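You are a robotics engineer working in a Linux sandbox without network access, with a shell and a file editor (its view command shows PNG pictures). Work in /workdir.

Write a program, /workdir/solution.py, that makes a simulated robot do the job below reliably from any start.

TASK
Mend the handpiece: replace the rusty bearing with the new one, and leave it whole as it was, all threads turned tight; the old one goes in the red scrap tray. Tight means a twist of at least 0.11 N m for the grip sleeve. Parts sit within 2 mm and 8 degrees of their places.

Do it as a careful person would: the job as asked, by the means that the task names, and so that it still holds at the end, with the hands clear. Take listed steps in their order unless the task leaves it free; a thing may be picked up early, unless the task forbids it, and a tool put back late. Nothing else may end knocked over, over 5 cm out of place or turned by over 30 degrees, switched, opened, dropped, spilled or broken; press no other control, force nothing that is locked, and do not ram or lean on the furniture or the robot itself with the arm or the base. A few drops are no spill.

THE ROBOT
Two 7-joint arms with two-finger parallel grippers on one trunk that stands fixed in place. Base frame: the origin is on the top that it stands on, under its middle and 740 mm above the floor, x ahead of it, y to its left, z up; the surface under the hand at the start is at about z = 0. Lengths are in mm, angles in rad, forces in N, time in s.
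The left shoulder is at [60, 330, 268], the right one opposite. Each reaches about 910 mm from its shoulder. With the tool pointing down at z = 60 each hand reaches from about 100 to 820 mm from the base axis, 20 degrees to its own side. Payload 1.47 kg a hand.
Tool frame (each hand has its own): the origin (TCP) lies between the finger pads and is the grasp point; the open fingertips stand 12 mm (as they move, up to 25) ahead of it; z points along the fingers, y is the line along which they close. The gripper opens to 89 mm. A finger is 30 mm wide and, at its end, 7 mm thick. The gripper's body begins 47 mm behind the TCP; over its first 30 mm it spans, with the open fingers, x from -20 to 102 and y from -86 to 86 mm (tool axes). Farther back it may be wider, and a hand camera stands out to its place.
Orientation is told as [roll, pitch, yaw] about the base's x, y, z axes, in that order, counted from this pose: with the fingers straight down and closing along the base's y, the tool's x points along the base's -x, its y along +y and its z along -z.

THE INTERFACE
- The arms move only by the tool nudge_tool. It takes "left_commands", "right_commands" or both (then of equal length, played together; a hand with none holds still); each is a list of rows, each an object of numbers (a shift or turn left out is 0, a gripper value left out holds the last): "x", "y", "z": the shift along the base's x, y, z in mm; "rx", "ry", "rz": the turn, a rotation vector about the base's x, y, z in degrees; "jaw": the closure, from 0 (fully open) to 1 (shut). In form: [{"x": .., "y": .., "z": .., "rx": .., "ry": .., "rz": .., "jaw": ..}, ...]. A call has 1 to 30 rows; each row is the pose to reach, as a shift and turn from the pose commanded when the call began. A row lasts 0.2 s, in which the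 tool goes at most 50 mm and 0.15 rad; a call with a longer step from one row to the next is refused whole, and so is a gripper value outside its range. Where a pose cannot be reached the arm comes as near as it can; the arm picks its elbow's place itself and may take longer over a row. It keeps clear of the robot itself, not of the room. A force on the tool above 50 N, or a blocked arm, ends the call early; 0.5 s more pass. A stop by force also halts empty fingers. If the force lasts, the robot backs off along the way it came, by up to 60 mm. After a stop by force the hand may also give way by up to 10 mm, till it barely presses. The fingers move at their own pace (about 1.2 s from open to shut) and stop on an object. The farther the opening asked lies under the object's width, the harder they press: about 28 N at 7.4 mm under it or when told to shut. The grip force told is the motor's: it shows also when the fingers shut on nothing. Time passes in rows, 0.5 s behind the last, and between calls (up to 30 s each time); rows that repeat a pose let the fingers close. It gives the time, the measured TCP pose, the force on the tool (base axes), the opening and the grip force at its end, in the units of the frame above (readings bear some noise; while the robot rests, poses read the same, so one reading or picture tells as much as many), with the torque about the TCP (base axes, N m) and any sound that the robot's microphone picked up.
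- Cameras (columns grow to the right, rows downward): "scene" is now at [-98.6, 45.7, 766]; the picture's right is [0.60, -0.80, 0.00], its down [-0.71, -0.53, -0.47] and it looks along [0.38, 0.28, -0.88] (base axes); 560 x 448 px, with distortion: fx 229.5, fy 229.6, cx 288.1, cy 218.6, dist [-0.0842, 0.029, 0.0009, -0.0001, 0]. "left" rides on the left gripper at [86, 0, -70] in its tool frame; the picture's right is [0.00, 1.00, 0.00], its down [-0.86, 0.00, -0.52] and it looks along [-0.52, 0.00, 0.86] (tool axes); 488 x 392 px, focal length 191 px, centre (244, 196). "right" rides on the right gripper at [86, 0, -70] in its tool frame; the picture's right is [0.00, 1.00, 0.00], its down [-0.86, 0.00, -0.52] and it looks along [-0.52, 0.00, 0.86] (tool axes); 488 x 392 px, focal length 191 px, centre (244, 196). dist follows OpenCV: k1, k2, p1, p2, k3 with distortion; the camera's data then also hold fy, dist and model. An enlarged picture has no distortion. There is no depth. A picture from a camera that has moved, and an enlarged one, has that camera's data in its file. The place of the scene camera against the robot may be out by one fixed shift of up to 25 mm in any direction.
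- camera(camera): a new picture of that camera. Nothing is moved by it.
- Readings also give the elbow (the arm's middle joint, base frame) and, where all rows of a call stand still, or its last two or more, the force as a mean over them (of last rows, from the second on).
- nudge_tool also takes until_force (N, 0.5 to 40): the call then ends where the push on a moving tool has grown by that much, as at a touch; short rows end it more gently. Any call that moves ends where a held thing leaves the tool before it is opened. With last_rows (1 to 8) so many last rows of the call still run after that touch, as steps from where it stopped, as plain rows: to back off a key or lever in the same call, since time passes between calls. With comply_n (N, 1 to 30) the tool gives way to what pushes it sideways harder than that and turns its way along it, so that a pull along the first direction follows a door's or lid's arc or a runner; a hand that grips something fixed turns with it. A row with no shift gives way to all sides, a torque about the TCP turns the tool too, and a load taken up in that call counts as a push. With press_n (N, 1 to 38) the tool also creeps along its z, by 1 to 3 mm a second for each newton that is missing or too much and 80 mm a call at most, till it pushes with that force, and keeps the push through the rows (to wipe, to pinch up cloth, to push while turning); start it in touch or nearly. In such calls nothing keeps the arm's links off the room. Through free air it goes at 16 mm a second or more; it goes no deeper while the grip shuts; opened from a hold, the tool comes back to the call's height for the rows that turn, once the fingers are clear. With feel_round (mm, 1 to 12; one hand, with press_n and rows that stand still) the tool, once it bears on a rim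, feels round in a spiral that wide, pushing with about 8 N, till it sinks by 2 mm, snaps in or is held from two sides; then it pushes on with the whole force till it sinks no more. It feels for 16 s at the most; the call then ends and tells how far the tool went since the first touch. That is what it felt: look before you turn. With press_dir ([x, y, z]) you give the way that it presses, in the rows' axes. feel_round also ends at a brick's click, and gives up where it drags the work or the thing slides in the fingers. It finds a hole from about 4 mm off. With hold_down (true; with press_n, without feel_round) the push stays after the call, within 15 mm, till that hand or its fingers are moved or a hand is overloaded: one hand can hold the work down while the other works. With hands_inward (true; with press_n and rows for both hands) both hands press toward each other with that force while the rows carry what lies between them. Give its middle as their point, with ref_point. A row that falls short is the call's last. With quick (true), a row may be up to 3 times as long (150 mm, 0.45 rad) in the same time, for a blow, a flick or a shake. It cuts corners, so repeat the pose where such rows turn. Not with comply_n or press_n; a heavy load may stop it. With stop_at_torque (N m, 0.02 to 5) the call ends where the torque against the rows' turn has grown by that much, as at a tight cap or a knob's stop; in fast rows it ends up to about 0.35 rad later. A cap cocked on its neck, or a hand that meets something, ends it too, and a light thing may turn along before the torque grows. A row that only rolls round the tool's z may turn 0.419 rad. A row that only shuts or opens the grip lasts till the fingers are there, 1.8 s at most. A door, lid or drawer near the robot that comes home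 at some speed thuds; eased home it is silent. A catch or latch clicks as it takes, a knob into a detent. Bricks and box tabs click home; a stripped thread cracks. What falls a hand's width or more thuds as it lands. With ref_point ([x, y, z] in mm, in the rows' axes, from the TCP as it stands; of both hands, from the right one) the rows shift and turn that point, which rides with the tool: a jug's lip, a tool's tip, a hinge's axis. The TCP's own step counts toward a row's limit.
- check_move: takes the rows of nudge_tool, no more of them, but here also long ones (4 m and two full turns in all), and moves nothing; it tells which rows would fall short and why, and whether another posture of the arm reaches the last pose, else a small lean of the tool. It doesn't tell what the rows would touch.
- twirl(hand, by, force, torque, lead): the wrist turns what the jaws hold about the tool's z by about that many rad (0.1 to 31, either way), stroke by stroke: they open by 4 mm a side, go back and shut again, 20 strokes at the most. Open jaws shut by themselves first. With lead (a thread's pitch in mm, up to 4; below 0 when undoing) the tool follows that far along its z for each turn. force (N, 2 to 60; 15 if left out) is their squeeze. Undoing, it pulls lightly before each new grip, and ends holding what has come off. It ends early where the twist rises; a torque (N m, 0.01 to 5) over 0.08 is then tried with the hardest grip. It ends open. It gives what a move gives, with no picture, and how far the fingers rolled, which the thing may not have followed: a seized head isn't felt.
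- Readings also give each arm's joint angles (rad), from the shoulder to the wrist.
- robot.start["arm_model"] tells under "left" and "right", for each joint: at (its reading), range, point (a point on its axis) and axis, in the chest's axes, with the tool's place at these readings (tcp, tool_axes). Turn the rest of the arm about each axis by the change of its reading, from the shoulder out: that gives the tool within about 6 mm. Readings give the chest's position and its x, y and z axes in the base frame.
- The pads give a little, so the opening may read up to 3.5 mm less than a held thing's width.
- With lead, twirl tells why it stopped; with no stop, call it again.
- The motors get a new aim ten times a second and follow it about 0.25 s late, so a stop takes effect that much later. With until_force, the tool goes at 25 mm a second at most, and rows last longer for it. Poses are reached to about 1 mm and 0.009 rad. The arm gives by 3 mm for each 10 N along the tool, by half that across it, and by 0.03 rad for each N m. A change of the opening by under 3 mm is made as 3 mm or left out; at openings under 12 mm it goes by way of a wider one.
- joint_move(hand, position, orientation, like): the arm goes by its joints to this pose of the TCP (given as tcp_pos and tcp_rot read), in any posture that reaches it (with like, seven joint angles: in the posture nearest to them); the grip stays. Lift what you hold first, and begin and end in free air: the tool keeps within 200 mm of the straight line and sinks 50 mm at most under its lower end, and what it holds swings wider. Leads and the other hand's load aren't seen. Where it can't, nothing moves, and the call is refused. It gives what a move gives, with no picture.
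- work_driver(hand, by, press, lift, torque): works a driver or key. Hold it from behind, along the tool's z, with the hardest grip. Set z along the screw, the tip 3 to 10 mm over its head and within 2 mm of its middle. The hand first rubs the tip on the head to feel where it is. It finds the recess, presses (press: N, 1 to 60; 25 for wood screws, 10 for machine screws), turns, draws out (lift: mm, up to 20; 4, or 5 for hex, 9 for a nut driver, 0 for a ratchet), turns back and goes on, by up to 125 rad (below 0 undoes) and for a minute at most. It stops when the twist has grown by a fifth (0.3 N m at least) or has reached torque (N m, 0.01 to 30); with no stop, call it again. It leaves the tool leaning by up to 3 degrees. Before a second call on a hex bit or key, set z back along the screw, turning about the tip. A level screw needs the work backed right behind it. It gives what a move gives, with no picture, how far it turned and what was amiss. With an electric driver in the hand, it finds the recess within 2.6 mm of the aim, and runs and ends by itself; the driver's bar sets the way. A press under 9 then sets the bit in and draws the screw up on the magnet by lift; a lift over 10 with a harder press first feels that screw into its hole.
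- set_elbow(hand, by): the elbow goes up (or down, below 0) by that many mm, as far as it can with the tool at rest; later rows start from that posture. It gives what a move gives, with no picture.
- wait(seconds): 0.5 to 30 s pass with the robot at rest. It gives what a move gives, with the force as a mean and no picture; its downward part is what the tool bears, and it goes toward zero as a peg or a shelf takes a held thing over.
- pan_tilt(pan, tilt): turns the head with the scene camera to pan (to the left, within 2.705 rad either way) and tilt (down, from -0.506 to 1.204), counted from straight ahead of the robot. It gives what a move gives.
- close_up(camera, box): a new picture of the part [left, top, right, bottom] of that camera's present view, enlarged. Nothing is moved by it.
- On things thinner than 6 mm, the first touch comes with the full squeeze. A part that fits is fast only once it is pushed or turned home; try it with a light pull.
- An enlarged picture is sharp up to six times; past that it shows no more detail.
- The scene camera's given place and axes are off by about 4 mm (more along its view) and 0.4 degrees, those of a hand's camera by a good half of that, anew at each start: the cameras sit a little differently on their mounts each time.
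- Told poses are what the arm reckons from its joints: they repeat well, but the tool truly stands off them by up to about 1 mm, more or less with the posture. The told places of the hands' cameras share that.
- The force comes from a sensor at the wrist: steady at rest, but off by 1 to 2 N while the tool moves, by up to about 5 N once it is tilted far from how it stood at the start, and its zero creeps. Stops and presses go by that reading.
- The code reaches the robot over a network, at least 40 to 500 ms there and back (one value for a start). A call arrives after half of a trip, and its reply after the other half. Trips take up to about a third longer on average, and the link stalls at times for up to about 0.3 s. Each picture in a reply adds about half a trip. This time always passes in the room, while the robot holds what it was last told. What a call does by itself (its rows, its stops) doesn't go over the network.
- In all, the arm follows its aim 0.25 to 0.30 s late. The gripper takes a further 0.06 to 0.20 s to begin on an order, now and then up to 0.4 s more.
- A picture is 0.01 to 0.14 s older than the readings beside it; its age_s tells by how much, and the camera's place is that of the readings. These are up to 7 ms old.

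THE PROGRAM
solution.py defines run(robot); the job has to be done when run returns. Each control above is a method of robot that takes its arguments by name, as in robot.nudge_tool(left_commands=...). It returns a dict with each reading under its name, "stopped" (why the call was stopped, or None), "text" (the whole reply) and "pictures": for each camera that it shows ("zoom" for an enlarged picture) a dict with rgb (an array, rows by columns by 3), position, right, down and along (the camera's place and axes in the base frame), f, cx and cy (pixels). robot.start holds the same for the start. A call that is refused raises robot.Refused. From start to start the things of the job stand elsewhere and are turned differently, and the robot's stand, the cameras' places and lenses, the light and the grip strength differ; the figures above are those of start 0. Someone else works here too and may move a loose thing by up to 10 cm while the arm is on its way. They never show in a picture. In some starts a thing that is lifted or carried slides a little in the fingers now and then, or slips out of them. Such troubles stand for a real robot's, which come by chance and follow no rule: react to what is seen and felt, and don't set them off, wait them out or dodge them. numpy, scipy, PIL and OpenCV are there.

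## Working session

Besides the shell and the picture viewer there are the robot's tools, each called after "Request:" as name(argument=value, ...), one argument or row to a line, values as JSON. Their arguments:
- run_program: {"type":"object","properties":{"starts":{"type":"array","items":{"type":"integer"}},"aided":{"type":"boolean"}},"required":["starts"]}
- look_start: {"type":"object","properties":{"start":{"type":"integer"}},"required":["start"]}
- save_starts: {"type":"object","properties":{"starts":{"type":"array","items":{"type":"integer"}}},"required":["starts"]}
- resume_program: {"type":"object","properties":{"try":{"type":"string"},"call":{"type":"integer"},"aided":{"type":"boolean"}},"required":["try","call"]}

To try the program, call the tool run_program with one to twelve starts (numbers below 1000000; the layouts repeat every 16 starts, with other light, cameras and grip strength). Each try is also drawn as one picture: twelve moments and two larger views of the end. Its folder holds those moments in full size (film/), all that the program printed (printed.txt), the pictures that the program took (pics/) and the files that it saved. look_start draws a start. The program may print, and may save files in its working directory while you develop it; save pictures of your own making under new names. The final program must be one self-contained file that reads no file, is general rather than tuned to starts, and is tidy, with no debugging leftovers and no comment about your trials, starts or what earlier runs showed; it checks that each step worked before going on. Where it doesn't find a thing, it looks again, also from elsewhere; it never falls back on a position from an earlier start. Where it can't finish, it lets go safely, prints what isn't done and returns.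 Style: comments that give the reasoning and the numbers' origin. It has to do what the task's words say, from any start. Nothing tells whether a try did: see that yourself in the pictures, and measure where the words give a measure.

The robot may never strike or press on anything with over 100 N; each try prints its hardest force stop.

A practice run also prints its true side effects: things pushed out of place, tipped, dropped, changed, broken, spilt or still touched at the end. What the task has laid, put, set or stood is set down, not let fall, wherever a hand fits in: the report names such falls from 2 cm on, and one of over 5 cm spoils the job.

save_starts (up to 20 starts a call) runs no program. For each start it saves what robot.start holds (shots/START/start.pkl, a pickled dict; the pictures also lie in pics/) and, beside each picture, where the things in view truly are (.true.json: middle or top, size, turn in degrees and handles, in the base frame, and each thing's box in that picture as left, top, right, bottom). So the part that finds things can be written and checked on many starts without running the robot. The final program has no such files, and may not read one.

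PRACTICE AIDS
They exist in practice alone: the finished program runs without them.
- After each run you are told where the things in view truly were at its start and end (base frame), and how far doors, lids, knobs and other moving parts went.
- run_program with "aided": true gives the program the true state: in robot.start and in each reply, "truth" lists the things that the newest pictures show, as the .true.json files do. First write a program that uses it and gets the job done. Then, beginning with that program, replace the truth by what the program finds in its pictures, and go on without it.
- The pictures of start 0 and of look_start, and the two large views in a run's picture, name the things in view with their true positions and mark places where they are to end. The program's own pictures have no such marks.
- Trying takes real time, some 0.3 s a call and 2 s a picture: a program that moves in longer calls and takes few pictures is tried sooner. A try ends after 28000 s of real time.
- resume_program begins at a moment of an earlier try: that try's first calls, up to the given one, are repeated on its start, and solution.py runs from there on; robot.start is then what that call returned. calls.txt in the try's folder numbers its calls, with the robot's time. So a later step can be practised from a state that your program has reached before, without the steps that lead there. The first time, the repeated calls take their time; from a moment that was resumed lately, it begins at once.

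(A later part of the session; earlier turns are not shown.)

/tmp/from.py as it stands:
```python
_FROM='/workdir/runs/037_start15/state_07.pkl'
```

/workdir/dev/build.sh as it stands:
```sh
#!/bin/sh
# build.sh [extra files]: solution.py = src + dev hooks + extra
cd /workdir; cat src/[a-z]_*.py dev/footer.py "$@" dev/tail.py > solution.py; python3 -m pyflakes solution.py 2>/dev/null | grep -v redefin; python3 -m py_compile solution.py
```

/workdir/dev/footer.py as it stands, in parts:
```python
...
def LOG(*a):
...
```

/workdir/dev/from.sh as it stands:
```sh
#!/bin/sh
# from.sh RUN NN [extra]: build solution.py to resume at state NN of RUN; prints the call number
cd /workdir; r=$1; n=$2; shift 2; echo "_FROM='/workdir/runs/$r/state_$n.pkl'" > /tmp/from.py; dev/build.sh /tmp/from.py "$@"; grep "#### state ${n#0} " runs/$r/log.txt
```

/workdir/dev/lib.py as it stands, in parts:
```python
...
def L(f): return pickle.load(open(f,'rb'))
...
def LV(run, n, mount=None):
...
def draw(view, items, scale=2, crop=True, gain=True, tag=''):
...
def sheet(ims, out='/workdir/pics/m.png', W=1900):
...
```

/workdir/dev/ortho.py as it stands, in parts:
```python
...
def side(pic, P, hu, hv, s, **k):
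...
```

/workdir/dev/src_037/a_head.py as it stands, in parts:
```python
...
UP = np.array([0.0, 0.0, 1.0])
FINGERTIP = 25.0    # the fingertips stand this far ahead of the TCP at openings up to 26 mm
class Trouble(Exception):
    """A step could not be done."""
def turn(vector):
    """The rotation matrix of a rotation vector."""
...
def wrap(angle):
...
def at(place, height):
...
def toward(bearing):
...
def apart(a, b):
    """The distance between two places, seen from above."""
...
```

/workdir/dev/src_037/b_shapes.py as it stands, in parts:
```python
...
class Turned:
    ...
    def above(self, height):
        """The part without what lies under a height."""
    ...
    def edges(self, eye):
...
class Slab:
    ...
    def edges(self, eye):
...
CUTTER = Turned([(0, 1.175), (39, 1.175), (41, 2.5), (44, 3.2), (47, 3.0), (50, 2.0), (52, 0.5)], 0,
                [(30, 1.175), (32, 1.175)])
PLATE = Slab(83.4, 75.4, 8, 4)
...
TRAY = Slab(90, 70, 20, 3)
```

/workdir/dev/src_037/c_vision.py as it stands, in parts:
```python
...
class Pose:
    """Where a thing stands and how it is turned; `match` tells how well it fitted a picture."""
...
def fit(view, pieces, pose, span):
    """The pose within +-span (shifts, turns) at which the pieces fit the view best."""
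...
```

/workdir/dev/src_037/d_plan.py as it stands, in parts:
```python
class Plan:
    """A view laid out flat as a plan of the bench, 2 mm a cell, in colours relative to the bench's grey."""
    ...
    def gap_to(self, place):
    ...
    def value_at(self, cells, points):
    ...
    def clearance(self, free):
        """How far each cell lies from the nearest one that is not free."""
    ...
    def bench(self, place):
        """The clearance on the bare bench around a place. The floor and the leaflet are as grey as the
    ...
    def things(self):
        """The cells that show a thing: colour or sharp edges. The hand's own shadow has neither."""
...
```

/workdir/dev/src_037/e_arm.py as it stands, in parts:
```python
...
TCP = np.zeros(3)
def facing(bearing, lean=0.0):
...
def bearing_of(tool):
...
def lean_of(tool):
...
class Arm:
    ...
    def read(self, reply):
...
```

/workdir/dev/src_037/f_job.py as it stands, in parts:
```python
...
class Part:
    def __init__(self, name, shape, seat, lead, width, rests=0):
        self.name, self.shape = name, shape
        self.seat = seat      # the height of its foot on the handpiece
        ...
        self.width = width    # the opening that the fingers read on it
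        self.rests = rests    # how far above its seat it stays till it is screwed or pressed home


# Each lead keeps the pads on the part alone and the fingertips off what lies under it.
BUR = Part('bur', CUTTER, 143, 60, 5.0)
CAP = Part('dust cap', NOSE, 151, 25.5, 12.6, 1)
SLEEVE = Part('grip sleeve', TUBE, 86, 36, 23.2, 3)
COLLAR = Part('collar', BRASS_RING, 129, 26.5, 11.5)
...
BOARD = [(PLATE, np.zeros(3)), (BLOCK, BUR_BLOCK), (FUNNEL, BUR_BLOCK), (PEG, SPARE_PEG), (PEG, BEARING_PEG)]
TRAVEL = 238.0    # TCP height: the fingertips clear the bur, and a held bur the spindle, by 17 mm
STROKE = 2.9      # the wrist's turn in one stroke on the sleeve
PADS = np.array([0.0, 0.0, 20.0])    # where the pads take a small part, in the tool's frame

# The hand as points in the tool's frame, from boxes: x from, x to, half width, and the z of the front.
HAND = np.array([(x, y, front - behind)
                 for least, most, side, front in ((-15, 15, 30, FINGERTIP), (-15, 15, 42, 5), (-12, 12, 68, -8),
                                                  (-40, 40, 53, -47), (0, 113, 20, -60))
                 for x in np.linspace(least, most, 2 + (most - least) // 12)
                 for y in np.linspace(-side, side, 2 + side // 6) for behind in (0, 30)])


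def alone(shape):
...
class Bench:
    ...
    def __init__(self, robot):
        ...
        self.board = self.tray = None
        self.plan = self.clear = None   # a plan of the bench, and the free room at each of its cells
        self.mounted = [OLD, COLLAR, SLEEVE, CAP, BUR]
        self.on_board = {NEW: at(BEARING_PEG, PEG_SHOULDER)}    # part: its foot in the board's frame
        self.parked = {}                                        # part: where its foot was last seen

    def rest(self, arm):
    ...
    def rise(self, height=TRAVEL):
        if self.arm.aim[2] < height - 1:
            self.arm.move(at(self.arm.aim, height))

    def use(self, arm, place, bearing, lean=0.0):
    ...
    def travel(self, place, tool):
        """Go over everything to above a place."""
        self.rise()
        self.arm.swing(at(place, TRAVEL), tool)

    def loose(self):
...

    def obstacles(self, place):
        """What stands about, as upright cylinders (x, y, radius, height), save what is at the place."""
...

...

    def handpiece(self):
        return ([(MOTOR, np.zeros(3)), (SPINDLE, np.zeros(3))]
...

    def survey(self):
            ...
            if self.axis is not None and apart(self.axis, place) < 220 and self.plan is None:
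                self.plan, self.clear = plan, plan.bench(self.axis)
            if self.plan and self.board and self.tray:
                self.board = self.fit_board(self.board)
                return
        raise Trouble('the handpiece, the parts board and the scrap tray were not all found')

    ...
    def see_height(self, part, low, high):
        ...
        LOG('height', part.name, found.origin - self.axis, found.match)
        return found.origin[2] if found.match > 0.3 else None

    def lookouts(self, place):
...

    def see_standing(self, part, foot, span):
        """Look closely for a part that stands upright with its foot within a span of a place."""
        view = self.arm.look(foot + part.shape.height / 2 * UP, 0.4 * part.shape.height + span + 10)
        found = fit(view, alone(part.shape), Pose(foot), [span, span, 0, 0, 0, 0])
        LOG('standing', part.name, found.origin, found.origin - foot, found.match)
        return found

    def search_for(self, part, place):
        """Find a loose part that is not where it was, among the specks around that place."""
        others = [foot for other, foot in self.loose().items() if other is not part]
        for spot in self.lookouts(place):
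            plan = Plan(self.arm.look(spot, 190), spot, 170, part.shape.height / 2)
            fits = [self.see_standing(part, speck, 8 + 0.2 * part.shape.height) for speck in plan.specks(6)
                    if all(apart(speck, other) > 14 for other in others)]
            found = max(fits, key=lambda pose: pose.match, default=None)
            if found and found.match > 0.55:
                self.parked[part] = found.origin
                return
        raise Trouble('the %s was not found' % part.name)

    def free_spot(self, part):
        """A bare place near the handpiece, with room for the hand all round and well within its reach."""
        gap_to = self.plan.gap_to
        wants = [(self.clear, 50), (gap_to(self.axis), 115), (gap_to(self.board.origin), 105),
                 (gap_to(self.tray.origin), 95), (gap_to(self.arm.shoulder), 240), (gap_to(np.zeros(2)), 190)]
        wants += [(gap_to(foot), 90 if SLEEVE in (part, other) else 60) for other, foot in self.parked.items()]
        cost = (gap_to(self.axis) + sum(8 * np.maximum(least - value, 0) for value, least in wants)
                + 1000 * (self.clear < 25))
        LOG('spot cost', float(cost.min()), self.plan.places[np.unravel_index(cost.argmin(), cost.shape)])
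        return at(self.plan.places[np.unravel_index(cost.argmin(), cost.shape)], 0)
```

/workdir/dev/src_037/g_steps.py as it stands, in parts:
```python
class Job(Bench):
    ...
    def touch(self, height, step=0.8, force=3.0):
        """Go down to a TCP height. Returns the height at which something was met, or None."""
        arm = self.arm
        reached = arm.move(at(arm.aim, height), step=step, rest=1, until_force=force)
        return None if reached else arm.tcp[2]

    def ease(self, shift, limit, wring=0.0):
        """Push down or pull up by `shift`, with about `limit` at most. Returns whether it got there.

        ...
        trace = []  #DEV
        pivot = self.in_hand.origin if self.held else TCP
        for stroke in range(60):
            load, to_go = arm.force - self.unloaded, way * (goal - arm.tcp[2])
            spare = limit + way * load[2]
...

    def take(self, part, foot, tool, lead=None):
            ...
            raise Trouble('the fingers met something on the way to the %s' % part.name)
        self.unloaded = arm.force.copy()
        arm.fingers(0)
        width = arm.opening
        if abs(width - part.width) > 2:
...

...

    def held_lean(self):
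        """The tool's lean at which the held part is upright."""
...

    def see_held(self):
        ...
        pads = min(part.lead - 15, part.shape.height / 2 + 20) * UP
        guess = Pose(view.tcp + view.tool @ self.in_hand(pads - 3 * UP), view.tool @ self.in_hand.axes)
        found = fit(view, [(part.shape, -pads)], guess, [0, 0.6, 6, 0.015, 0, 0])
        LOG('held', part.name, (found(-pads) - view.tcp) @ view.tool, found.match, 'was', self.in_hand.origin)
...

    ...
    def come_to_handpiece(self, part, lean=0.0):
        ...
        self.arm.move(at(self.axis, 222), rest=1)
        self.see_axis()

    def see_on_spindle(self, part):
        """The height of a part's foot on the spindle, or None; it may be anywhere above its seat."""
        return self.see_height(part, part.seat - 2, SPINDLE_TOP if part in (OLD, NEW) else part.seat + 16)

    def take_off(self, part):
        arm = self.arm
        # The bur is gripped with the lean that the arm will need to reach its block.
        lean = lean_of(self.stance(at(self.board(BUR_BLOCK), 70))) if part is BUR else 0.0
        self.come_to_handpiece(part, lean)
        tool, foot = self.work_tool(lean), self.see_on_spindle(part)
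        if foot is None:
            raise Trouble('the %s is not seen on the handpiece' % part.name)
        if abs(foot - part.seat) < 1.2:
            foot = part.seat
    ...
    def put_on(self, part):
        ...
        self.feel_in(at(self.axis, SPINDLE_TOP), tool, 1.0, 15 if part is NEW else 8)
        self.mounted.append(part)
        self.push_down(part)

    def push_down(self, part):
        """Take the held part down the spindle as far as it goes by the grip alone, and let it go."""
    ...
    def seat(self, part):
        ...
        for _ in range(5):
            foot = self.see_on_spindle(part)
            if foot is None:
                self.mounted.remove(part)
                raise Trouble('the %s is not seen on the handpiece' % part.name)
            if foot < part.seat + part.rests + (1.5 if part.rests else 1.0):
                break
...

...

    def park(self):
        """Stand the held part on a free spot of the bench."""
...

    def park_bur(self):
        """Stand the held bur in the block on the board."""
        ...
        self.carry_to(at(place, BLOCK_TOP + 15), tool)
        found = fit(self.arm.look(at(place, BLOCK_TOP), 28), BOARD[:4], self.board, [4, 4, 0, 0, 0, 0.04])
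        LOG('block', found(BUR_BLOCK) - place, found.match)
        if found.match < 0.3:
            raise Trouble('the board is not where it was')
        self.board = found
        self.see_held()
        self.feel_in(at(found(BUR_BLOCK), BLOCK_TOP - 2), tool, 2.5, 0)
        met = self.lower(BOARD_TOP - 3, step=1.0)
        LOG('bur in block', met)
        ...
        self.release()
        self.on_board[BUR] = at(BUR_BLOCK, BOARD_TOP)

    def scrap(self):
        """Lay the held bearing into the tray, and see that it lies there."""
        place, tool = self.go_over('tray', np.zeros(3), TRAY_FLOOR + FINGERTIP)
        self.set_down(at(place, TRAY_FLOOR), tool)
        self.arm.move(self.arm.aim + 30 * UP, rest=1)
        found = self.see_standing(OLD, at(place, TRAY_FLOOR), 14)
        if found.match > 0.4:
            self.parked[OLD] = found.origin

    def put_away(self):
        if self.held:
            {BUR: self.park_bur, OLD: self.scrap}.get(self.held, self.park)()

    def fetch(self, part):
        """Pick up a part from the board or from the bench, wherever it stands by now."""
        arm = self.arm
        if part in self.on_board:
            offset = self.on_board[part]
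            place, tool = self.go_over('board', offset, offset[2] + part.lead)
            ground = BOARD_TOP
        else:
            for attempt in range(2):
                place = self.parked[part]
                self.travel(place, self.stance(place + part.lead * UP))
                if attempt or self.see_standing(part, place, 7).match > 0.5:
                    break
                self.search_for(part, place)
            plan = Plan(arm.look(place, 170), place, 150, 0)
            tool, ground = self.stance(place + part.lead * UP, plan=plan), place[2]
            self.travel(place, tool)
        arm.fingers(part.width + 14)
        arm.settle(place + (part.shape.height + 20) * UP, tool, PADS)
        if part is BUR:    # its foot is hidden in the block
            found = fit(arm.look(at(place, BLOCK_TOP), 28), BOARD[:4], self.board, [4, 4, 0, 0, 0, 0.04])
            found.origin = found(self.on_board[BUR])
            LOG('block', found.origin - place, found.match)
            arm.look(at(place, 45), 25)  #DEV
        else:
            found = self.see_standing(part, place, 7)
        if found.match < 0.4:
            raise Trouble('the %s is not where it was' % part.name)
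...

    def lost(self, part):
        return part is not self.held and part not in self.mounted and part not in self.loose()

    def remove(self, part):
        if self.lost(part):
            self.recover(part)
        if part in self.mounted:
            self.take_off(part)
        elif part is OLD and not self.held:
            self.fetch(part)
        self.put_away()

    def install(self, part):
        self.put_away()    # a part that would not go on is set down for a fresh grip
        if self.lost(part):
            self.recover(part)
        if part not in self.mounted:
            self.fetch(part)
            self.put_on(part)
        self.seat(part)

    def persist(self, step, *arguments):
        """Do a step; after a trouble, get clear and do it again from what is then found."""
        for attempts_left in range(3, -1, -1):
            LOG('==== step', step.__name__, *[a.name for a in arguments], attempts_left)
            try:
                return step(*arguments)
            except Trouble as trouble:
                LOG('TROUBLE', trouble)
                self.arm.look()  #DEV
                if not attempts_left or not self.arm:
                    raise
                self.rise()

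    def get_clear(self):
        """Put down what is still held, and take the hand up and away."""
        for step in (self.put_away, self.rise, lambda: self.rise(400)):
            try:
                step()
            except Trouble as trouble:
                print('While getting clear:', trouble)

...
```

```bash
cd /workdir; cat > dev/t_false.py <<'E'
from lib import *
import re,collections
from multiprocessing import Pool
P={p.name:p for p in (BUR,CAP,SLEEVE,COLLAR,OLD,NEW)}
def job(run):
    out=[];v=None;axis=None;step=''
    fits=L(run+'/fits.pkl')
    byview=collections.defaultdict(list)
    for f in fits: byview[f[0][0]].append(f)
    for l in open(run+'/log.txt'):
        if l.startswith('view '): v=int(l.split()[1])
        if l.startswith('==== step'): step=l[10:].strip()[:-2]
        if l.startswith('axis ') and step.startswith('install'):
            part=P[step[8:]]
            # the view before the part goes on: it is absent from the spindle (but held above it)
            f=byview[v][-1]; axis=at(f[2]+f[3]@(161*UP),0)
        if l.startswith('height ') and step.startswith('install'):
            part=P[step[8:]]
            nxt={NEW:COLLAR,COLLAR:SLEEVE,SLEEVE:CAP,CAP:BUR}.get(part)
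            if nxt is None: continue
            view=LV(run.split('/')[-1],v)
            low,high=nxt.seat-2,nxt.seat+16
            shape=nxt.shape.above(163-nxt.seat) if nxt is BUR else nxt.shape
            f=fit(view,alone(shape),Pose(at(axis,(low+high)/2),turn(bearing_of(view.tool)*UP)),[0,0.6,(high-low)/2,0,0,0])
            out.append((nxt.name,round(f.match,2),round(f.origin[2]-nxt.seat,1)))
    return out
d=collections.defaultdict(list)
for o in Pool(8).map(job,sorted(glob.glob('/workdir/runs/037_start*'))):
    for n,m,z in o: d[n].append((m,z))
for k,v in d.items(): print(k,sorted(v)[::-1][:12])
E
./py dev/t_false.py; nproc; grep -h -B8 "spot is taken" runs/037_start0/log.txt | cut -c1-200
```

```text
collar [(0.16, np.float64(16.0)), (0.1, np.float64(13.6)), (0.08, np.float64(14.6)), (0.07, np.float64(13.4)), (0.06, np.float64(11.8)), (0.01, np.float64(12.2)), (-0.0, np.float64(0.7)), (-0.0, np.float64(0.6)), (-0.0, np.float64(0.1)), (-0.0, np.float64(-1.1)), (-0.01, np.float64(0.3)), (-0.01, np.float64(0.1))]
grip sleeve [(0.14, np.float64(15.0)), (0.13, np.float64(15.3)), (0.13, np.float64(15.0)), (0.12, np.float64(15.0)), (0.1, np.float64(15.4)), (0.1, np.float64(15.2)), (0.09, np.float64(14.9)), (0.09, np.float64(14.8)), (0.07, np.float64(14.7)), (0.07, np.float64(10.9)), (0.06, np.float64(14.7))]
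dust cap [(0.45, np.float64(-1.7)), (0.44, np.float64(-1.2)), (0.43, np.float64(-1.5)), (0.39, np.float64(-1.5)), (0.37, np.float64(-1.2)), (0.35, np.float64(12.7)), (0.33, np.float64(13.0)), (0.31, np.float64(1.9)), (0.28, np.float64(13.3)), (0.27, np.float64(1.8)), (0.26, np.float64(-2.3)), (0.25, np.float64(-1.5))]
bur [(0.13, np.float64(5.2)), (0.03, np.float64(14.2)), (0.03, np.float64(5.6)), (0.01, np.float64(8.8)), (0.01, np.float64(6.4)), (0.0, np.float64(16.0)), (0.0, np.float64(15.9)), (0.0, np.float64(15.8)), (0.0, np.float64(15.4)), (0.0, np.float64(14.3)), (-0.01, np.float64(0.8))]
2
stance [310.0, 278.0, 36.0] 0.77 -0.0 28.47
   TRUE grip sleeve [265, 173, 234] tilt 0
  l t275 c124 [264.6, 173.2, 237.9] b46 tilt [1.0, 1.0] F [0.4, 0.2, -0.3] q137 [0.6, 0.1, 1.4] w 23.9 
   TRUE grip sleeve [310, 277, 234] tilt 0
  l t276 c125 [309.8, 277.2, 237.9] b32 tilt [2.0, -3.0] F [0.4, 0.2, -0.1] q137 [0.5, -0.2, 0.9] w 23.9 
  l t277 c126 [309.8, 276.8, 237.9] b32 tilt [1.0, -2.0] F [0.3, 0.2, -0.1] q137 [0.5, -0.2, 0.9] w 23.9 
   TRUE brass collar [265, 172, 133] tilt 0; rusty bearing [265, 172, 127] tilt 0
view 25
park the spot is taken
```

```bash
cd /workdir; cat > /tmp/t.py <<'E'
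from lib import *
v=LV('037_start0',25); spot=np.array([310,278,0.])
p=Plan(v,spot,150,0)
a=draw(v,[],1.5,crop=False)
m=np.dstack([p.things()*255,np.clip(p.tint*1000,0,255),np.clip(p.detail*6000,0,255)]).astype(np.uint8)
m[(p.gap_to(spot)<25)&(p.gap_to(spot)>23)]=255
sheet([a,cv2.resize(m[::-1,::-1],None,fx=4,fy=4,interpolation=0)])
E
./py /tmp/t.py
```

```text
(no output)
```

View /workdir/pics/m.png

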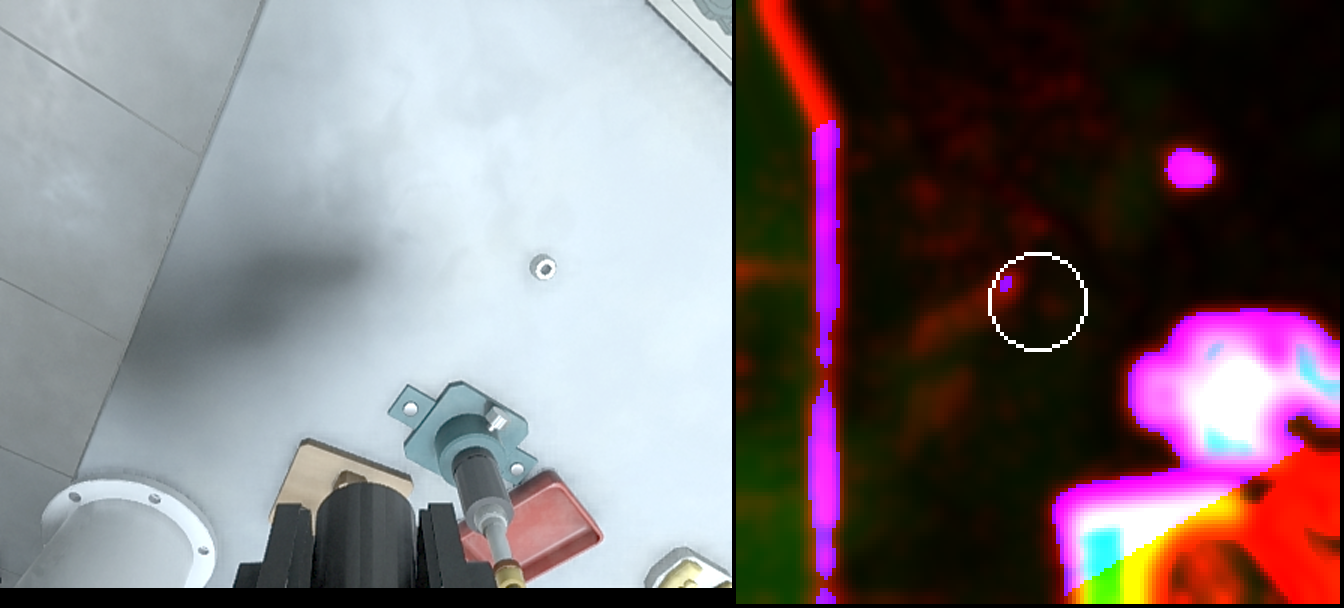

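```bash
cd /workdir; grep -B3 -A6 "left the tool" runs/037_start15/log.txt | cut -c1-420 | head -30; grep -l "left the tool" runs/03*/log.txt; cat > dev/t_misc.py <<'E'
from lib import *
import collections, types
from multiprocessing import Pool
P={p.name:p for p in (BUR,CAP,SLEEVE,COLLAR,OLD,NEW)}
def state(f):
    made={}
    class U(pickle.Unpickler):
        def persistent_load(s,p):
            if p[0]=='part': return P[p[1]]
            if p[0]=='robot': return None
            if p[2] not in made:
                o=made[p[2]]=object.__new__(globals()[p[1]]); o.__dict__.update(p[3])
            return made[p[2]]
    j=object.__new__(Job); j.__dict__.update(U(open(f,'rb')).load()); return j
def job(run):
    j=state(run+'/state_05.pkl'); name=run.split('/')[-1]
    pl=j.plan.places[(j.clear>25)&(np.abs(j.plan.places[...,1]-j.axis[1])<100)]
    out='%s axis %s arm %s back %.0f'%(name,j.axis[:2].round(),j.arm.side,pl[:,0].max()+25-j.axis[0])
    fits=L(run+'/fits.pkl'); byview={f[0][0]:f for f in fits}
    lines=open(run+'/log.txt').read().split('\n'); v=0; step=''; diffs=[]
    for i,l in enumerate(lines):
        if l.startswith('view '): v=int(l.split()[1])
        if l.startswith('==== step'): step=l
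        if l.startswith('block') and 'install bur' in step:
            f=byview[v]; foot=Pose(f[2],f[3])(at(BUR_BLOCK,10)); view=LV(name,v+1)
            out+=' bur in block %.2f %.2f'%tuple(fit(view,alone(s),Pose(foot),[5,5,0,0,0,0]).match for s in (CUTTER,CUTTER.above(20)))
        if l.startswith('held '):
            part=P[l[5:l.index(' [')]]; f=byview[v]; view=LV(name,v); off=f[1][0][1]
            was=np.array(eval(l[l.index('was')+4:])); axes=view.tool.T@f[3]
            g=Pose(view.tcp+view.tool@(was+axes@(-off-5*UP)),f[3])
            r=fit(view,[(part.shape,off)],g,[0,0.6,9,0.015,0,0]); d=(r.origin-f[2])[2]
            if abs(d)>0.4: diffs.append((part.name,v,round(d,1),round(r.match,2),round(f[4],2)))
    return out+' '+str(diffs)
if __name__=='__main__':
  for o in Pool(2).map(job,sorted(glob.glob('/workdir/runs/037_start*'))[:0]+[r for r in sorted(glob.glob('/workdir/runs/037_start*')) if 'start15' not in r]): print(o)
E
./py dev/t_misc.py
```

```text
view 31
stance [372.0, 286.0, 26.5] 1.07 -0.0 15.92
   TRUE brass collar [450, 280, 6] tilt 96
  l t409 c188 [372.2, 285.7, 238.3] b34 tilt [0.0, 0.0] F [-0.3, 0.8, 0.3] q137 [1.4, -0.9, 1.4] w 0.0 heard: thud | stopped in row 19 (left hand): the held thing left the tool; the commanded pose is now the measured one
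park the hand was stopped on its way to [372. 286. 238.]
spot cost 167.85 [412.0, 92.0]
stance [412.0, 92.0, 26.5] 0.0 -0.0 30.0
   TRUE brass collar [449, 280, 6] tilt 90; articulator leaflet [629, -270, 133] tilt 0
  l t412 c189 [411.8, 91.4, 238.0] b-34 tilt [-2.0, 1.0] F [-0.3, 0.8, 0.4] q137 [2.2, -1.2, 0.6] w 0.0 
TROUBLE the collar is no longer in the fingers
runs/031_start1/log.txt
runs/031_start12/log.txt
runs/034_start12/log.txt
runs/034_start6/log.txt
runs/037_start15/log.txt
037_start0 axis [265. 172.] arm left back 214 bur in block 0.41 0.52 []
037_start10 axis [265. 222.] arm left back 212 bur in block 0.44 0.53 []
037_start14 axis [265. 172.] arm left back 214 bur in block 0.47 0.57 []
037_start17 axis [265. 172.] arm left back 216 bur in block 0.52 0.69 []
037_start18 axis [265. 172.] arm left back 212 bur in block 0.37 0.48 []
037_start21 axis [265. 172.] arm left back 250 bur in block 0.38 0.53 []
037_start23 axis [265. 172.] arm left back 224 bur in block 0.46 0.62 []
037_start27 axis [265. 172.] arm left back 212 bur in block 0.43 0.55 []
037_start29 axis [265. 222.] arm left back 212 bur in block 0.39 0.52 []
037_start8 axis [264. 171.] arm left back 217 bur in block 0.41 0.60 []
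037_start9 axis [165. 172.] arm left back 242 bur in block 0.40 0.53 []
```

```bash
cd /workdir; python3 - <<'E'
import re
def sub(f, a, b):
    s=open(f).read(); assert s.count(a)==1, (f, a, s.count(a)); open(f,'w').write(s.replace(a,b))
F='src/f_job.py'; G='src/g_steps.py'
sub(F,'''    def __init__(self, name, shape, seat, lead, width, rests=0):
''','''    def __init__(self, name, shape, seat, lead, width, rests=0, lies=None):
''')
sub(F,'''screwed or pressed home

''','''screwed or pressed home
        # On its side: how high its middle lies, how its axis rises, and how far from its foot it is gripped.
        self.lies = lies or (shape.radius, 0.0, shape.height / 2)
        self.long = shape.height > 2 * 2 * shape.radius

''')
sub(F,"BUR = Part('bur', CUTTER, 143, 60, 5.0)","BUR = Part('bur', CUTTER, 143, 60, 5.0, lies=(2.4, 0.046, 44))")
sub(F,"TUBE, 86, 36, 23.2, 3)","TUBE, 86, 36, 23.2, 3, lies=(11.3, -0.05, 36))")
sub(F,'''TRAVEL = 238.0 ''','''HOMES = {NEW: at(BEARING_PEG, PEG_SHOULDER), BUR: at(BUR_BLOCK, BOARD_TOP)}    # their feet on the board
TRAVEL = 238.0 ''')
sub(F,'''in the tool's frame

# The hand''','''in the tool's frame
STEEP = 0.5       # the hand leans more than this only to right a fallen part
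TIP_OVER = -0.95  # a ring that lay on its side, let go at this lean, is 20 degrees past its tipping point

# The hand''')
sub(F,'''for behind in (0, 30)])
''','''for behind in (0, 30)])
WRIST = np.array([at(55 * toward(k * math.pi / 6), -behind) for k in range(12) for behind in range(130, 390, 25)])
''')
sub(F,'''        self.plan = self.clear = None   # a plan of the bench, and the free room at each of its cells
''','''        self.plan = self.clear = None   # a plan of the bench, and the free room at each of its cells
        self.back = None                # the x at which the bare bench ends and the leaflet stands
''')
sub(F,'''        self.on_board = {NEW: at(BEARING_PEG, PEG_SHOULDER)}    # part: its foot in the board's frame
        self.parked = {}                                        # part: where its foot was last seen
''','''        self.on_board = {NEW: HOMES[NEW]}    # part: its foot in the board's frame
        self.parked = {}                     # part: where its foot was last seen
        self.lost_at = None                  # where to begin looking for a part that is in none of these
''')
sub(F,'''        if self.arm.aim[2] < height - 1:
            self.arm.move(at(self.arm.aim, height))
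''','''        arm = self.arm
        if arm.aim[2] < height - 1:
            arm.move(at(arm.aim, height))
        if lean_of(arm.aim_tool) < -STEEP:
            arm.move(arm.aim, facing(bearing_of(arm.aim_tool)))
''')
sub(F,'''        """Go over everything to above a place."""
        self.rise()
        self.arm.swing(at(place, TRAVEL), tool)
''','''        """Go over everything to above a place. A steep lean is taken up only there, as the wrist sweeps wide."""
        self.rise()
        steep = lean_of(tool) < -STEEP
        self.arm.swing(at(place, TRAVEL), facing(bearing_of(tool)) if steep else tool)
        if steep:
            self.arm.settle(at(place, TRAVEL), tool)
''')
s=open(F).read()
a=s.index('    def obstacles(self, place):'); b=s.index('    def handpiece(self):')
s=s[:a]+'''    def lost(self, part):
        return part not in self.mounted and part not in self.loose()

    def lose(self, part, place):
        """Strike a part from the record of where things are."""
        self.mounted = [other for other in self.mounted if other is not part]
        self.on_board.pop(part, None)
        self.parked.pop(part, None)
        self.lost_at = at(place, 0)

    def ground(self, place):
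        """The height of what a loose part would rest on at a place."""
        for pose, shape, height in ((self.board, PLATE, BOARD_TOP), (self.tray, TRAY, TRAY_FLOOR)):
            if (np.abs((place - pose.origin) @ pose.axes)[:2] < shape.half).all():
                return height
        return 0.0

    def obstacles(self, place):
        """What stands about, as upright cylinders (x, y, radius, height), save what is at the place."""
        things = [(self.axis, 56, 12), (self.axis, 36, 55), (self.axis, 13, 150), (self.axis, 7, 195),
                  ((self.back + 5000, self.axis[1]), 5000, 270), (np.zeros(2), 60, 900)]
        things += [(arm.shoulder, 65, 900) for arm in self.arms]
        things += [(foot, part.shape.radius, foot[2] + part.shape.height) for part, foot in self.loose().items()]
        things += [(self.board(BUR_BLOCK), 14, BLOCK_TOP), (self.board(SPARE_PEG), 5, 23)]
        things += [(point, 2, TRAY.height) for point in self.tray(TRAY.edges(None)[0][::2])]
        return np.array([(*centre[:2], radius, height) for centre, radius, height in things
                         if apart(centre, place) > 12])

    def room(self, place, tool, known):
        """How far the hand stays from obstacles with the TCP at a place, up to 30 mm; less if out of reach."""
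        body = place + np.vstack([HAND, WRIST]) @ tool.T
        beside = np.linalg.norm(body[:, None, :2] - known[:, :2], axis=-1) - known[:, 2]
        return min(np.maximum(beside, 3 * (body[:, 2:] - known[:, 3])).min(), 30) - 5 * self.arm.strain(place, tool)

    def stance(self, place, liked=None, lean=None, plan=None):
        """The tool's axes for working with the TCP at a place: within reach, with room for the hand,
        leaning no more than that takes, and else facing as liked. A plan adds the things that it shows."""
        azimuth, known = self.arm.polar(place)[0], self.obstacles(place)
        liked = 0 if liked is None else np.clip(wrap(liked - azimuth), -2.3, 2.3)
        rolls = np.r_[liked, np.linspace(-2.3, 2.3, 31)]
        if lean is not None and lean < -STEEP:
            # The wrist then reaches only to the sides; the arm's own side is the emptier one.
            liked, rolls = -self.arm.sign * math.pi / 2, rolls[np.abs(rolls) > 1.2]
        clear = None if plan is None else plan.clearance(~plan.things() | (plan.gap_to(place) < 24))

        def merit(choice):
            tool = facing(azimuth + choice[0], choice[1])
            room = self.room(place, tool, known)
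            if plan is not None:
                # A plan tells no heights. Most things are low, but keep the camera off them if it can be.
                hand = place + HAND @ tool.T
                gaps = plan.value_at(clear, hand)
                room = min(room, gaps[hand[:, 2] < 45].min(initial=30)) + 10 * np.mean(gaps > 10)
            return room - 150 * choice[1] - 2 * abs(choice[0] - liked)

        roll, lean = max(itertools.product(rolls, np.arange(0, 0.41, 0.04) if lean is None else [lean]), key=merit)
        LOG('stance', place, roll, lean, merit((roll, lean)) + 150 * lean)
        return facing(azimuth + roll, lean)

'''+s[b:]
a=s.index('    def see_standing(self'); b=s.index('    def free_spot(self')
s=s[:a]+'''    def see_standing(self, part, foot, span):
        """The foot of a part that stands upright within a span of a place; None if it is not seen."""
        view = self.arm.look(foot + part.shape.height / 2 * UP, 0.4 * part.shape.height + span + 10)
        shape = part.shape.above(BLOCK_TOP + 4 - BOARD_TOP) if part is BUR else part.shape
        found = fit(view, alone(shape), Pose(foot), [span, span, 0, 0, 0, 0])
        LOG('standing', part.name, found.origin, found.origin - foot, found.match)
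        return found.origin if found.match > (0.35 if part is BUR else 0.5) else None

    def see_resting(self, part, place, span):
        """The pose of a part's middle within a span of a place: upright, upside down or on its side."""
        half, ground, (height, rise, _) = part.shape.height / 2, self.ground(place), part.lies
        view = self.arm.look(at(place, ground + height), 0.8 * half + span + 10)
        tries = [(turn(k * math.pi / 6 * UP) @ turn([0, math.pi / 2 - rise, 0]), height,
                  [0, min(span, 14), span, 0.27, 0, 0]) for k in range(12)]
        ends = {BUR: [], CAP: [0, math.pi]}.get(part, [0])    # a bur can't stand; a ring's ends are alike
        tries += [(turn([flip, 0, 0]), half, [span, span, 0, 0, 0, 0]) for flip in ends]
        fits = [fit(view, [(part.shape, -half * UP)], Pose(at(place, ground + middle), axes), free)
                for axes, middle, free in tries]
        found = max(fits, key=lambda pose: pose.match)
        LOG('resting', part.name, place, found.origin, found.axes[:, 2], found.match, np.array([f.match for f in fits]))
        return found

    def search_for(self, part, place):
        """Find a loose part among the specks around a place. Returns the pose of its middle."""
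        known = self.obstacles(1e4 * np.ones(2))
        known = known[known[:, 2] < 40]

        def explained(eye, speck):
            ray = speck + np.linspace(0, 0.7, 80)[:, None] * (eye - speck)
            return ((np.linalg.norm(ray[:, None, :2] - known[:, :2], axis=-1) < known[:, 2] + 4)
                    & (ray[:, 2:] < known[:, 3])).any()

        for spot in self.lookouts(place):
            view = self.arm.look(spot, 190)
            specks = [speck for speck in Plan(view, spot, 170, 5).specks(16) if not explained(view.eye, speck)]
            found = Pose(spot)
            for speck in specks[:6]:
                found = max(found, self.see_resting(part, speck, 6 + part.shape.height / 2), key=lambda f: f.match)
                if found.match > 0.7:
                    break
            if found.match > 0.5:
                # Other things' edges can mimic it from one side, but hardly from a second one too.
                self.travel(found.origin, self.stance(at(found.origin, TRAVEL)))
                found = self.see_resting(part, found.origin, 8)
                if found.match > 0.55:
                    return found
        raise Trouble('the %s was not found' % part.name)

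'''+s[b:]
open(F,'w').write(s)
sub(F,'''                self.plan, self.clear = plan, plan.bench(self.axis)
''','''                self.plan, self.clear = plan, plan.bench(self.axis)
                behind = (self.clear > 25) & (np.abs(plan.places[..., 1] - self.axis[1]) < 100)
                self.back = plan.places[behind][:, 0].max(initial=self.axis[0] + 150) + 25
''')
sub(F,'''        return found.origin[2] if found.match > 0.3 else None
''','''        # The sleeve's bare nose looks half like the cap.
        return found.origin[2] if found.match > (0.55 if part is CAP else 0.3) else None
''')

sub(G,'''        pivot = self.in_hand.origin if self.held else TCP
''','''        pivot = self.in_hand.origin if self.held else TCP
        wring *= math.cos(lean_of(straight))    # a level hand would swing the whole arm about
''')
s=open(G).read()
a=s.index('        self.unloaded = arm.force.copy()\n        arm.fingers(0)\n        width'); b=s.index('    def held_lean(self)')
s=s[:a]+'''        self.grip(part, foot, UP)

    def grip(self, part, foot, axis):
        """Shut the fingers on a part, given its foot and the direction of its axis."""
        arm = self.arm
        self.unloaded = arm.force.copy()
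        arm.fingers(0)
        width = arm.opening
        if abs(width - part.width) > 2:
            arm.fingers(max(width, part.width) + 14)
            raise Trouble('the fingers closed to %.1f mm on the %s' % (width, part.name))
        # The pads centre the part along y, and square it.
        x, _, z = axis @ arm.aim_tool
        self.held, self.in_hand = part, Pose((foot - arm.tcp) @ arm.tool * [1, 0, 1], facing(0, math.atan2(-x, -z)).T)

    def release(self):
        self.arm.fingers(self.held.width + 14)
        self.held = None

    def dropped(self):
        """Whether the held part has left the fingers; it then counts as lost."""
        part = self.held
        if part and abs(self.arm.opening - part.width) > 2.5:
            self.held = None
            self.lose(part, self.arm.tcp)
        return part is not self.held

    def check_hold(self):
        part = self.held
        if self.dropped():
            raise Trouble('the %s is no longer in the fingers' % part.name)

'''+s[b:]
a=s.index('    def park(self):'); b=s.index('    def park_bur(self):')
s=s[:a]+'''    def park(self, lean, across=False):
        """Put the held part on a free spot of the bench, if asked so across the way to the handpiece."""
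        part = self.held
        for _ in range(5):
            spot = self.free_spot(part)
            self.clear = np.minimum(self.clear, self.plan.gap_to(spot) - 15)    # no spot is tried twice
            way = self.axis - spot
            liked = math.atan2(way[0], -way[1]) if across else bearing_of(self.arm.aim_tool)
            place = at(spot, part.lead)
            self.travel(spot, facing(bearing_of(self.stance(place, liked, lean)), max(lean, 0)))
            plan = Plan(self.arm.look(spot, 170), spot, 150, 0)
            # The smallest part shows in about a hundred cells, the tip of the hand's shadow in a few.
            if plan.things()[plan.gap_to(spot) < 26].sum() < 20:
                tool = self.stance(place, bearing_of(self.arm.aim_tool), lean, plan)
                self.travel(spot, tool)
                return self.set_down(spot, tool)
        raise Trouble('no place was found for the %s' % part.name)

'''+s[b:]
a=s.index('    def scrap(self):'); b=s.index('    def get_clear(self):')
s=s[:a]+'''    def scrap(self):
        """Lay the held bearing into the tray, and see that it lies there."""
        place, tool = self.go_over('tray', np.zeros(3), TRAY_FLOOR + FINGERTIP)
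        self.set_down(at(place, TRAY_FLOOR), tool)
        self.arm.move(self.arm.aim + 30 * UP, rest=1)
        if self.see_standing(OLD, at(place, TRAY_FLOOR), 14) is None:
            self.lose(OLD, place)

    def put_away(self):
        part = self.held
        if part is OLD:
            self.scrap()
        elif part and abs(self.held_lean()) > STEEP:
            # A fallen part: a short one is tipped over, a long one laid down for another grip.
            self.park(0.0 if part.long else TIP_OVER, across=part.long)
            self.lose(part, self.parked[part])
        elif part is BUR:
            self.park_bur()
        elif part:
            self.park(self.held_lean())

    def come_to_part(self, part):
        """Bring the open hand close over a part on the board or on the bench.

        Returns the tool's axes for gripping it, and its foot, or None if it is no longer there.
        """
        arm = self.arm
        if part in self.on_board:
            offset = self.on_board[part]
            place, tool = self.go_over('board', offset, offset[2] + part.lead)
        else:
            place = self.parked[part]
            self.travel(place, self.stance(place + part.lead * UP))
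            if self.see_standing(part, place, 7) is None:
                return None, None
            plan = Plan(arm.look(place, 170), place, 150, 0)
            tool = self.stance(place + part.lead * UP, bearing_of(arm.aim_tool), plan=plan)
            self.travel(place, tool)
        arm.fingers(part.width + 14)
        arm.settle(place + (part.shape.height + 20) * UP, tool, PADS)
        foot = self.see_standing(part, place, 7)
        if part is BUR and foot is not None:    # the block tells its place better than its thin shank does
            foot = self.see_block()(HOMES[BUR])
        return tool, foot

    def fetch(self, part):
        """Pick up a part that stands on the board or on the bench."""
        arm = self.arm
        tool, foot = self.come_to_part(part)
        self.lose(part, self.loose()[part])
        if foot is None:
            raise Trouble('the %s is not where it was' % part.name)
        # The lowest corner of the fingertips stays 1 mm above the ground.
        self.take(part, foot, tool, max(part.lead, self.ground(foot) + 1 + FINGERTIP + 15 * abs(tool[2, 0]) - foot[2]))
        arm.move(arm.aim + 26 * UP, step=3, until_force=8)
        self.check_hold()

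    # ---- parts that have slipped from the fingers, or have been moved ----

    def take_fallen(self, part, pose):
        """Pick up a part that lies on its side or upside down, with its top toward the camera if there is room."""
        arm, axis, ground = self.arm, pose.axes[:, 2], self.ground(pose.origin)
        half = part.shape.height / 2
        place = at(pose((part.lies[2] - half) * UP), ground + FINGERTIP)
        azimuth, known = arm.polar(place)[0], self.obstacles(place)
        bearing = math.atan2(axis[1], axis[0]) if axis[2] > -0.9 else bearing_of(self.stance(place, lean=0.0))
        # The wrist rolls 2.95 rad either way at most; the pads square the part by the rest.
        tools = [facing(azimuth + np.clip(wrap(bearing + back - azimuth), -2.95, 2.95)) for back in (0, math.pi)]
        tool = max(tools, key=lambda axes: min(self.room(place, axes, known), 4))
        if not part.long:    # held near the corner of the fingertips that is the lowest when tipping it
            place = place + 8 * tool[:, 0]
        self.travel(place, tool)
        arm.fingers(part.width + 12)
        arm.settle(place + 35 * UP, tool)
        if self.touch(place[2] + 5, step=4, force=6) is not None or self.touch(place[2] - 6) is None:
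            raise Trouble('the fingers do not come down beside the %s' % part.name)
        LOG('tips', arm.tcp[2] - place[2])
        # The fingertips come forward by 1 mm as they shut from the sleeve's width.
        arm.move(arm.aim + (1.8 if part is SLEEVE else 0.8) * UP, rest=1)
        self.grip(part, pose(-half * UP), axis)
        arm.move(arm.aim + 26 * UP, step=3, until_force=8)
        self.check_hold()

    def recover(self, part):
        """Find a lost part and get it upright again: on the spindle, on the board or on the bench."""
        self.arm.look()  #DEV
        if apart(self.lost_at, self.axis) < 30:
            self.come_to_handpiece(part)
            if self.see_on_spindle(part) is not None:
                return self.mounted.append(part)
        if part in HOMES and apart(self.lost_at, self.board(HOMES[part])) < 30:
            self.on_board[part] = HOMES[part]
            if self.come_to_part(part)[1] is not None:
                return
            del self.on_board[part]
        for _ in range(5):
            pose = self.search_for(part, self.lost_at)
            if pose.axes[2, 2] > 0.9 or (part is OLD and self.ground(pose.origin) == TRAY_FLOOR):
                self.parked[part] = at(pose.origin, self.ground(pose.origin))
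                return
            self.lost_at = at(pose.origin, 0)
            self.take_fallen(part, pose)
            if part.long and self.held_lean() < 0:    # it stands best on the spindle, and a level hand reaches that
                self.put_on(part)
                return self.rise()
            self.put_away()
            if not self.lost(part):
                return
        raise Trouble('the %s could not be stood up' % part.name)

    # ---- the order of work ----

    def remove(self, part):
        self.put_away()
        if self.lost(part):
            self.recover(part)
        if part in self.mounted:
            self.take_off(part)
        elif part is OLD and self.ground(self.parked[OLD]) != TRAY_FLOOR:
            self.fetch(part)
        self.put_away()
        if self.lost(part):
            raise Trouble('the %s is not where it was put' % part.name)

    def install(self, part):
        self.put_away()    # a part that would not go on is set down for a fresh grip
        if self.lost(part):
            self.recover(part)
        if part not in self.mounted:
            self.fetch(part)
            self.put_on(part)
        self.seat(part)

    def persist(self, step, *arguments):
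        """Do a step; after a trouble, get clear and do it again from what is then found."""
        for attempts_left in range(5, -1, -1):
            LOG('==== step', step.__name__, *[a.name for a in arguments], attempts_left)
            try:
                return step(*arguments)
            except Trouble as trouble:
                LOG('TROUBLE', trouble)
                self.arm.look()  #DEV
                self.dropped()
                if not attempts_left or not self.arm:
                    raise
                self.rise()

'''+s[b:]
open(G,'w').write(s)
sub(G,"self.in_hand(pads - 3 * UP)","self.in_hand(pads - 5 * UP)")
sub(G,"guess, [0, 0.6, 6, 0.015, 0, 0])","guess, [0, 0.6, 9, 0.015, 0, 0])")
sub(G,'''        if foot is None:
            raise Trouble('the %s is not seen on the handpiece' % part.name)
        if abs''','''        if abs''')
sub(G,"self.work_tool(lean), self.see_on_spindle(part)","self.work_tool(lean), self.find_on_spindle(part)")
sub(G,'''            foot = self.see_on_spindle(part)
            if foot is None:
                self.mounted.remove(part)
                raise Trouble('the %s is not seen on the handpiece' % part.name)
''','''            foot = self.find_on_spindle(part)
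''')
sub(G,'''part.seat + 16)
''','''part.seat + 16)

    def find_on_spindle(self, part):
        foot = self.see_on_spindle(part)
        if foot is None:
            self.lose(part, self.axis)
            raise Trouble('the %s is not seen on the handpiece' % part.name)
        return foot
''')
sub(G,'''        self.see_axis()
        # The chamfers''','''        if self.held_lean() > -STEEP:    # from a level hand, the part hides the spindle
            self.see_axis()
        # The chamfers''')
sub(G,'''        self.mounted.append(part)
        self.push_down(part)
''','''        self.push_down(part)
        self.mounted.append(part)
''')
sub(G,'''        found = fit(self.arm.look(at(place, BLOCK_TOP), 28), BOARD[:4], self.board, [4, 4, 0, 0, 0, 0.04])
        LOG('block', found(BUR_BLOCK) - place, found.match)
        if found.match < 0.3:
            raise Trouble('the board is not where it was')
        self.board = found
        self.see_held()
        self.feel_in(at(found(BUR_BLOCK), BLOCK_TOP - 2), tool, 2.5, 0)
''','''        place = self.see_block()(BUR_BLOCK)
        self.see_held()
        self.feel_in(at(place, BLOCK_TOP - 2), tool, 2.5, 0)
''')
sub(G,"self.on_board[BUR] = at(BUR_BLOCK, BOARD_TOP)","self.on_board[BUR] = HOMES[BUR]")
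sub(F,'''    def see_standing(self''','''    def see_block(self):
        """The board's pose anew, from a close look at the block for the bur."""
        view = self.arm.look(at(self.board(BUR_BLOCK), BLOCK_TOP), 28)
        found = fit(view, BOARD[:4], self.board, [4, 4, 0, 0, 0, 0.04])
        LOG('block', found(BUR_BLOCK) - self.board(BUR_BLOCK), found.match)
        if found.match < 0.28:
            raise Trouble('the board is not where it was')
        self.board = found
        return found

    def see_standing(self''')
E
cat >> dev/footer.py <<'E'
_ji2 = Job.__init__
def _ji3(self, robot):
    _ji2(self, robot)
    if _FROM and 'back' not in self.__dict__: self.back = self.axis[0] + 214; self.lost_at = None
Job.__init__ = _ji3
E
cat > dev/drop.py <<'E'

# ---- dev: let go of a part in mid air ----
_DROP = {}
_travel = Job.travel
def _tv(self, place, tool):
    _travel(self, place, tool)
    p = self.held
    if p is not None and _DROP.get(p.name):
        _DROP[p.name][0] -= 1
        if _DROP[p.name][0] == 0:
            _DROP[p.name].pop(0)
            import random
            rng = random.Random(int(self.arm.reply['time_s'] * 10))
            LOG('@@@@ dropping', p.name)
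            a = self.arm
            a.move(a.aim, a.aim_tool @ turn([rng.uniform(-.12, .12), rng.uniform(-.12, .12), 0]))
            a.play([(a.aim + k * 6 * toward(rng.uniform(0, 6.3) if k == 0 else 1.0), a.aim_tool) for k in range(5)], p.width + 10, loaded=True)
            a.fingers(0)
            raise Trouble('dev drop')
Job.travel = _tv
E
echo "_DROP.update({'bur':[1],'dust cap':[1],'grip sleeve':[1],'collar':[1],'rusty bearing':[1],'new bearing':[]})" > /tmp/d.py
grep -h "#### state" runs/037_start0/log.txt; grep -n "def RESUME" -A2 dev/footer.py
```

```text
#### state 12 call 0 find the handpiece, the parts board and the scrap tray
#### state 11 call 7 measure the camera
#### state 10 call 30 take off the bur
#### state 9 call 60 take off the dust cap
#### state 8 call 93 take off the grip sleeve
#### state 7 call 137 take off the collar
#### state 6 call 165 take off the rusty bearing
#### state 5 call 218 fit the new bearing
#### state 4 call 279 fit the collar
#### state 3 call 319 fit the grip sleeve
#### state 2 call 381 fit the dust cap
#### state 1 call 442 fit the bur
67:def RESUME(job, steps):
68-    return steps if _FROM is None else steps[-int(_FROM[-6:-4]):]
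69-_jinit = Job.__init__
```

```bash
cd /workdir; dev/from.sh 037_start0 10 dev/drop.py /tmp/d.py
```

```text
#### state 10 call 30 take off the bur
```

Request:
resume_program(
  try="runs/037_start0",
  call=30,
  aided=true,
)

```text
start 0: the program ran to its end; ended at 277 s after 179 calls; force stops 1, the hardest at 50 N; side effects: none; picture: runs/039_start0/film.png
truly, at the start (base frame, mm): new bearing middle [158.0, 237.0, 21.0], turned -82.0 degrees; trimming bur middle [265.0, 172.0, 169.0], turned -90.0 degrees; grip sleeve middle [265.0, 172.0, 118.0], turned -90.0 degrees; dust cap middle [265.0, 172.0, 156.0], turned -90.0 degrees; scrap top [225.0, 88.0, 4.0], turned -18.0 degrees; red scrap tray middle [225.0, 88.0, 10.0], turned -18.0 degrees; yellow lower cast middle [249.0, -57.0, 17.0], turned -90.0 degrees; handpiece leaflet middle [584.0, 172.0, 133.0], turned -90.0 degrees
truly, at the end (base frame, mm): new bearing middle [158.0, 237.0, 21.0], turned -82.0 degrees; trimming bur middle [167.0, 208.0, 20.0], turned 69.0 degrees; grip sleeve middle [265.0, 172.0, 118.0], turned -90.0 degrees; dust cap middle [265.0, 172.0, 156.0], turned -90.0 degrees; scrap top [225.0, 88.0, 4.0], turned -18.0 degrees; handpiece leaflet middle [650.0, 166.0, 133.0], turned -91.0 degrees
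Stopped: the bur was not found. Not done: take off the bur; take off the dust cap; take off the grip sleeve; take off the collar; take off the rusty bearing; fit the new bearing; fit the collar; fit the grip sleeve; fit the dust cap; fit the bur.
```

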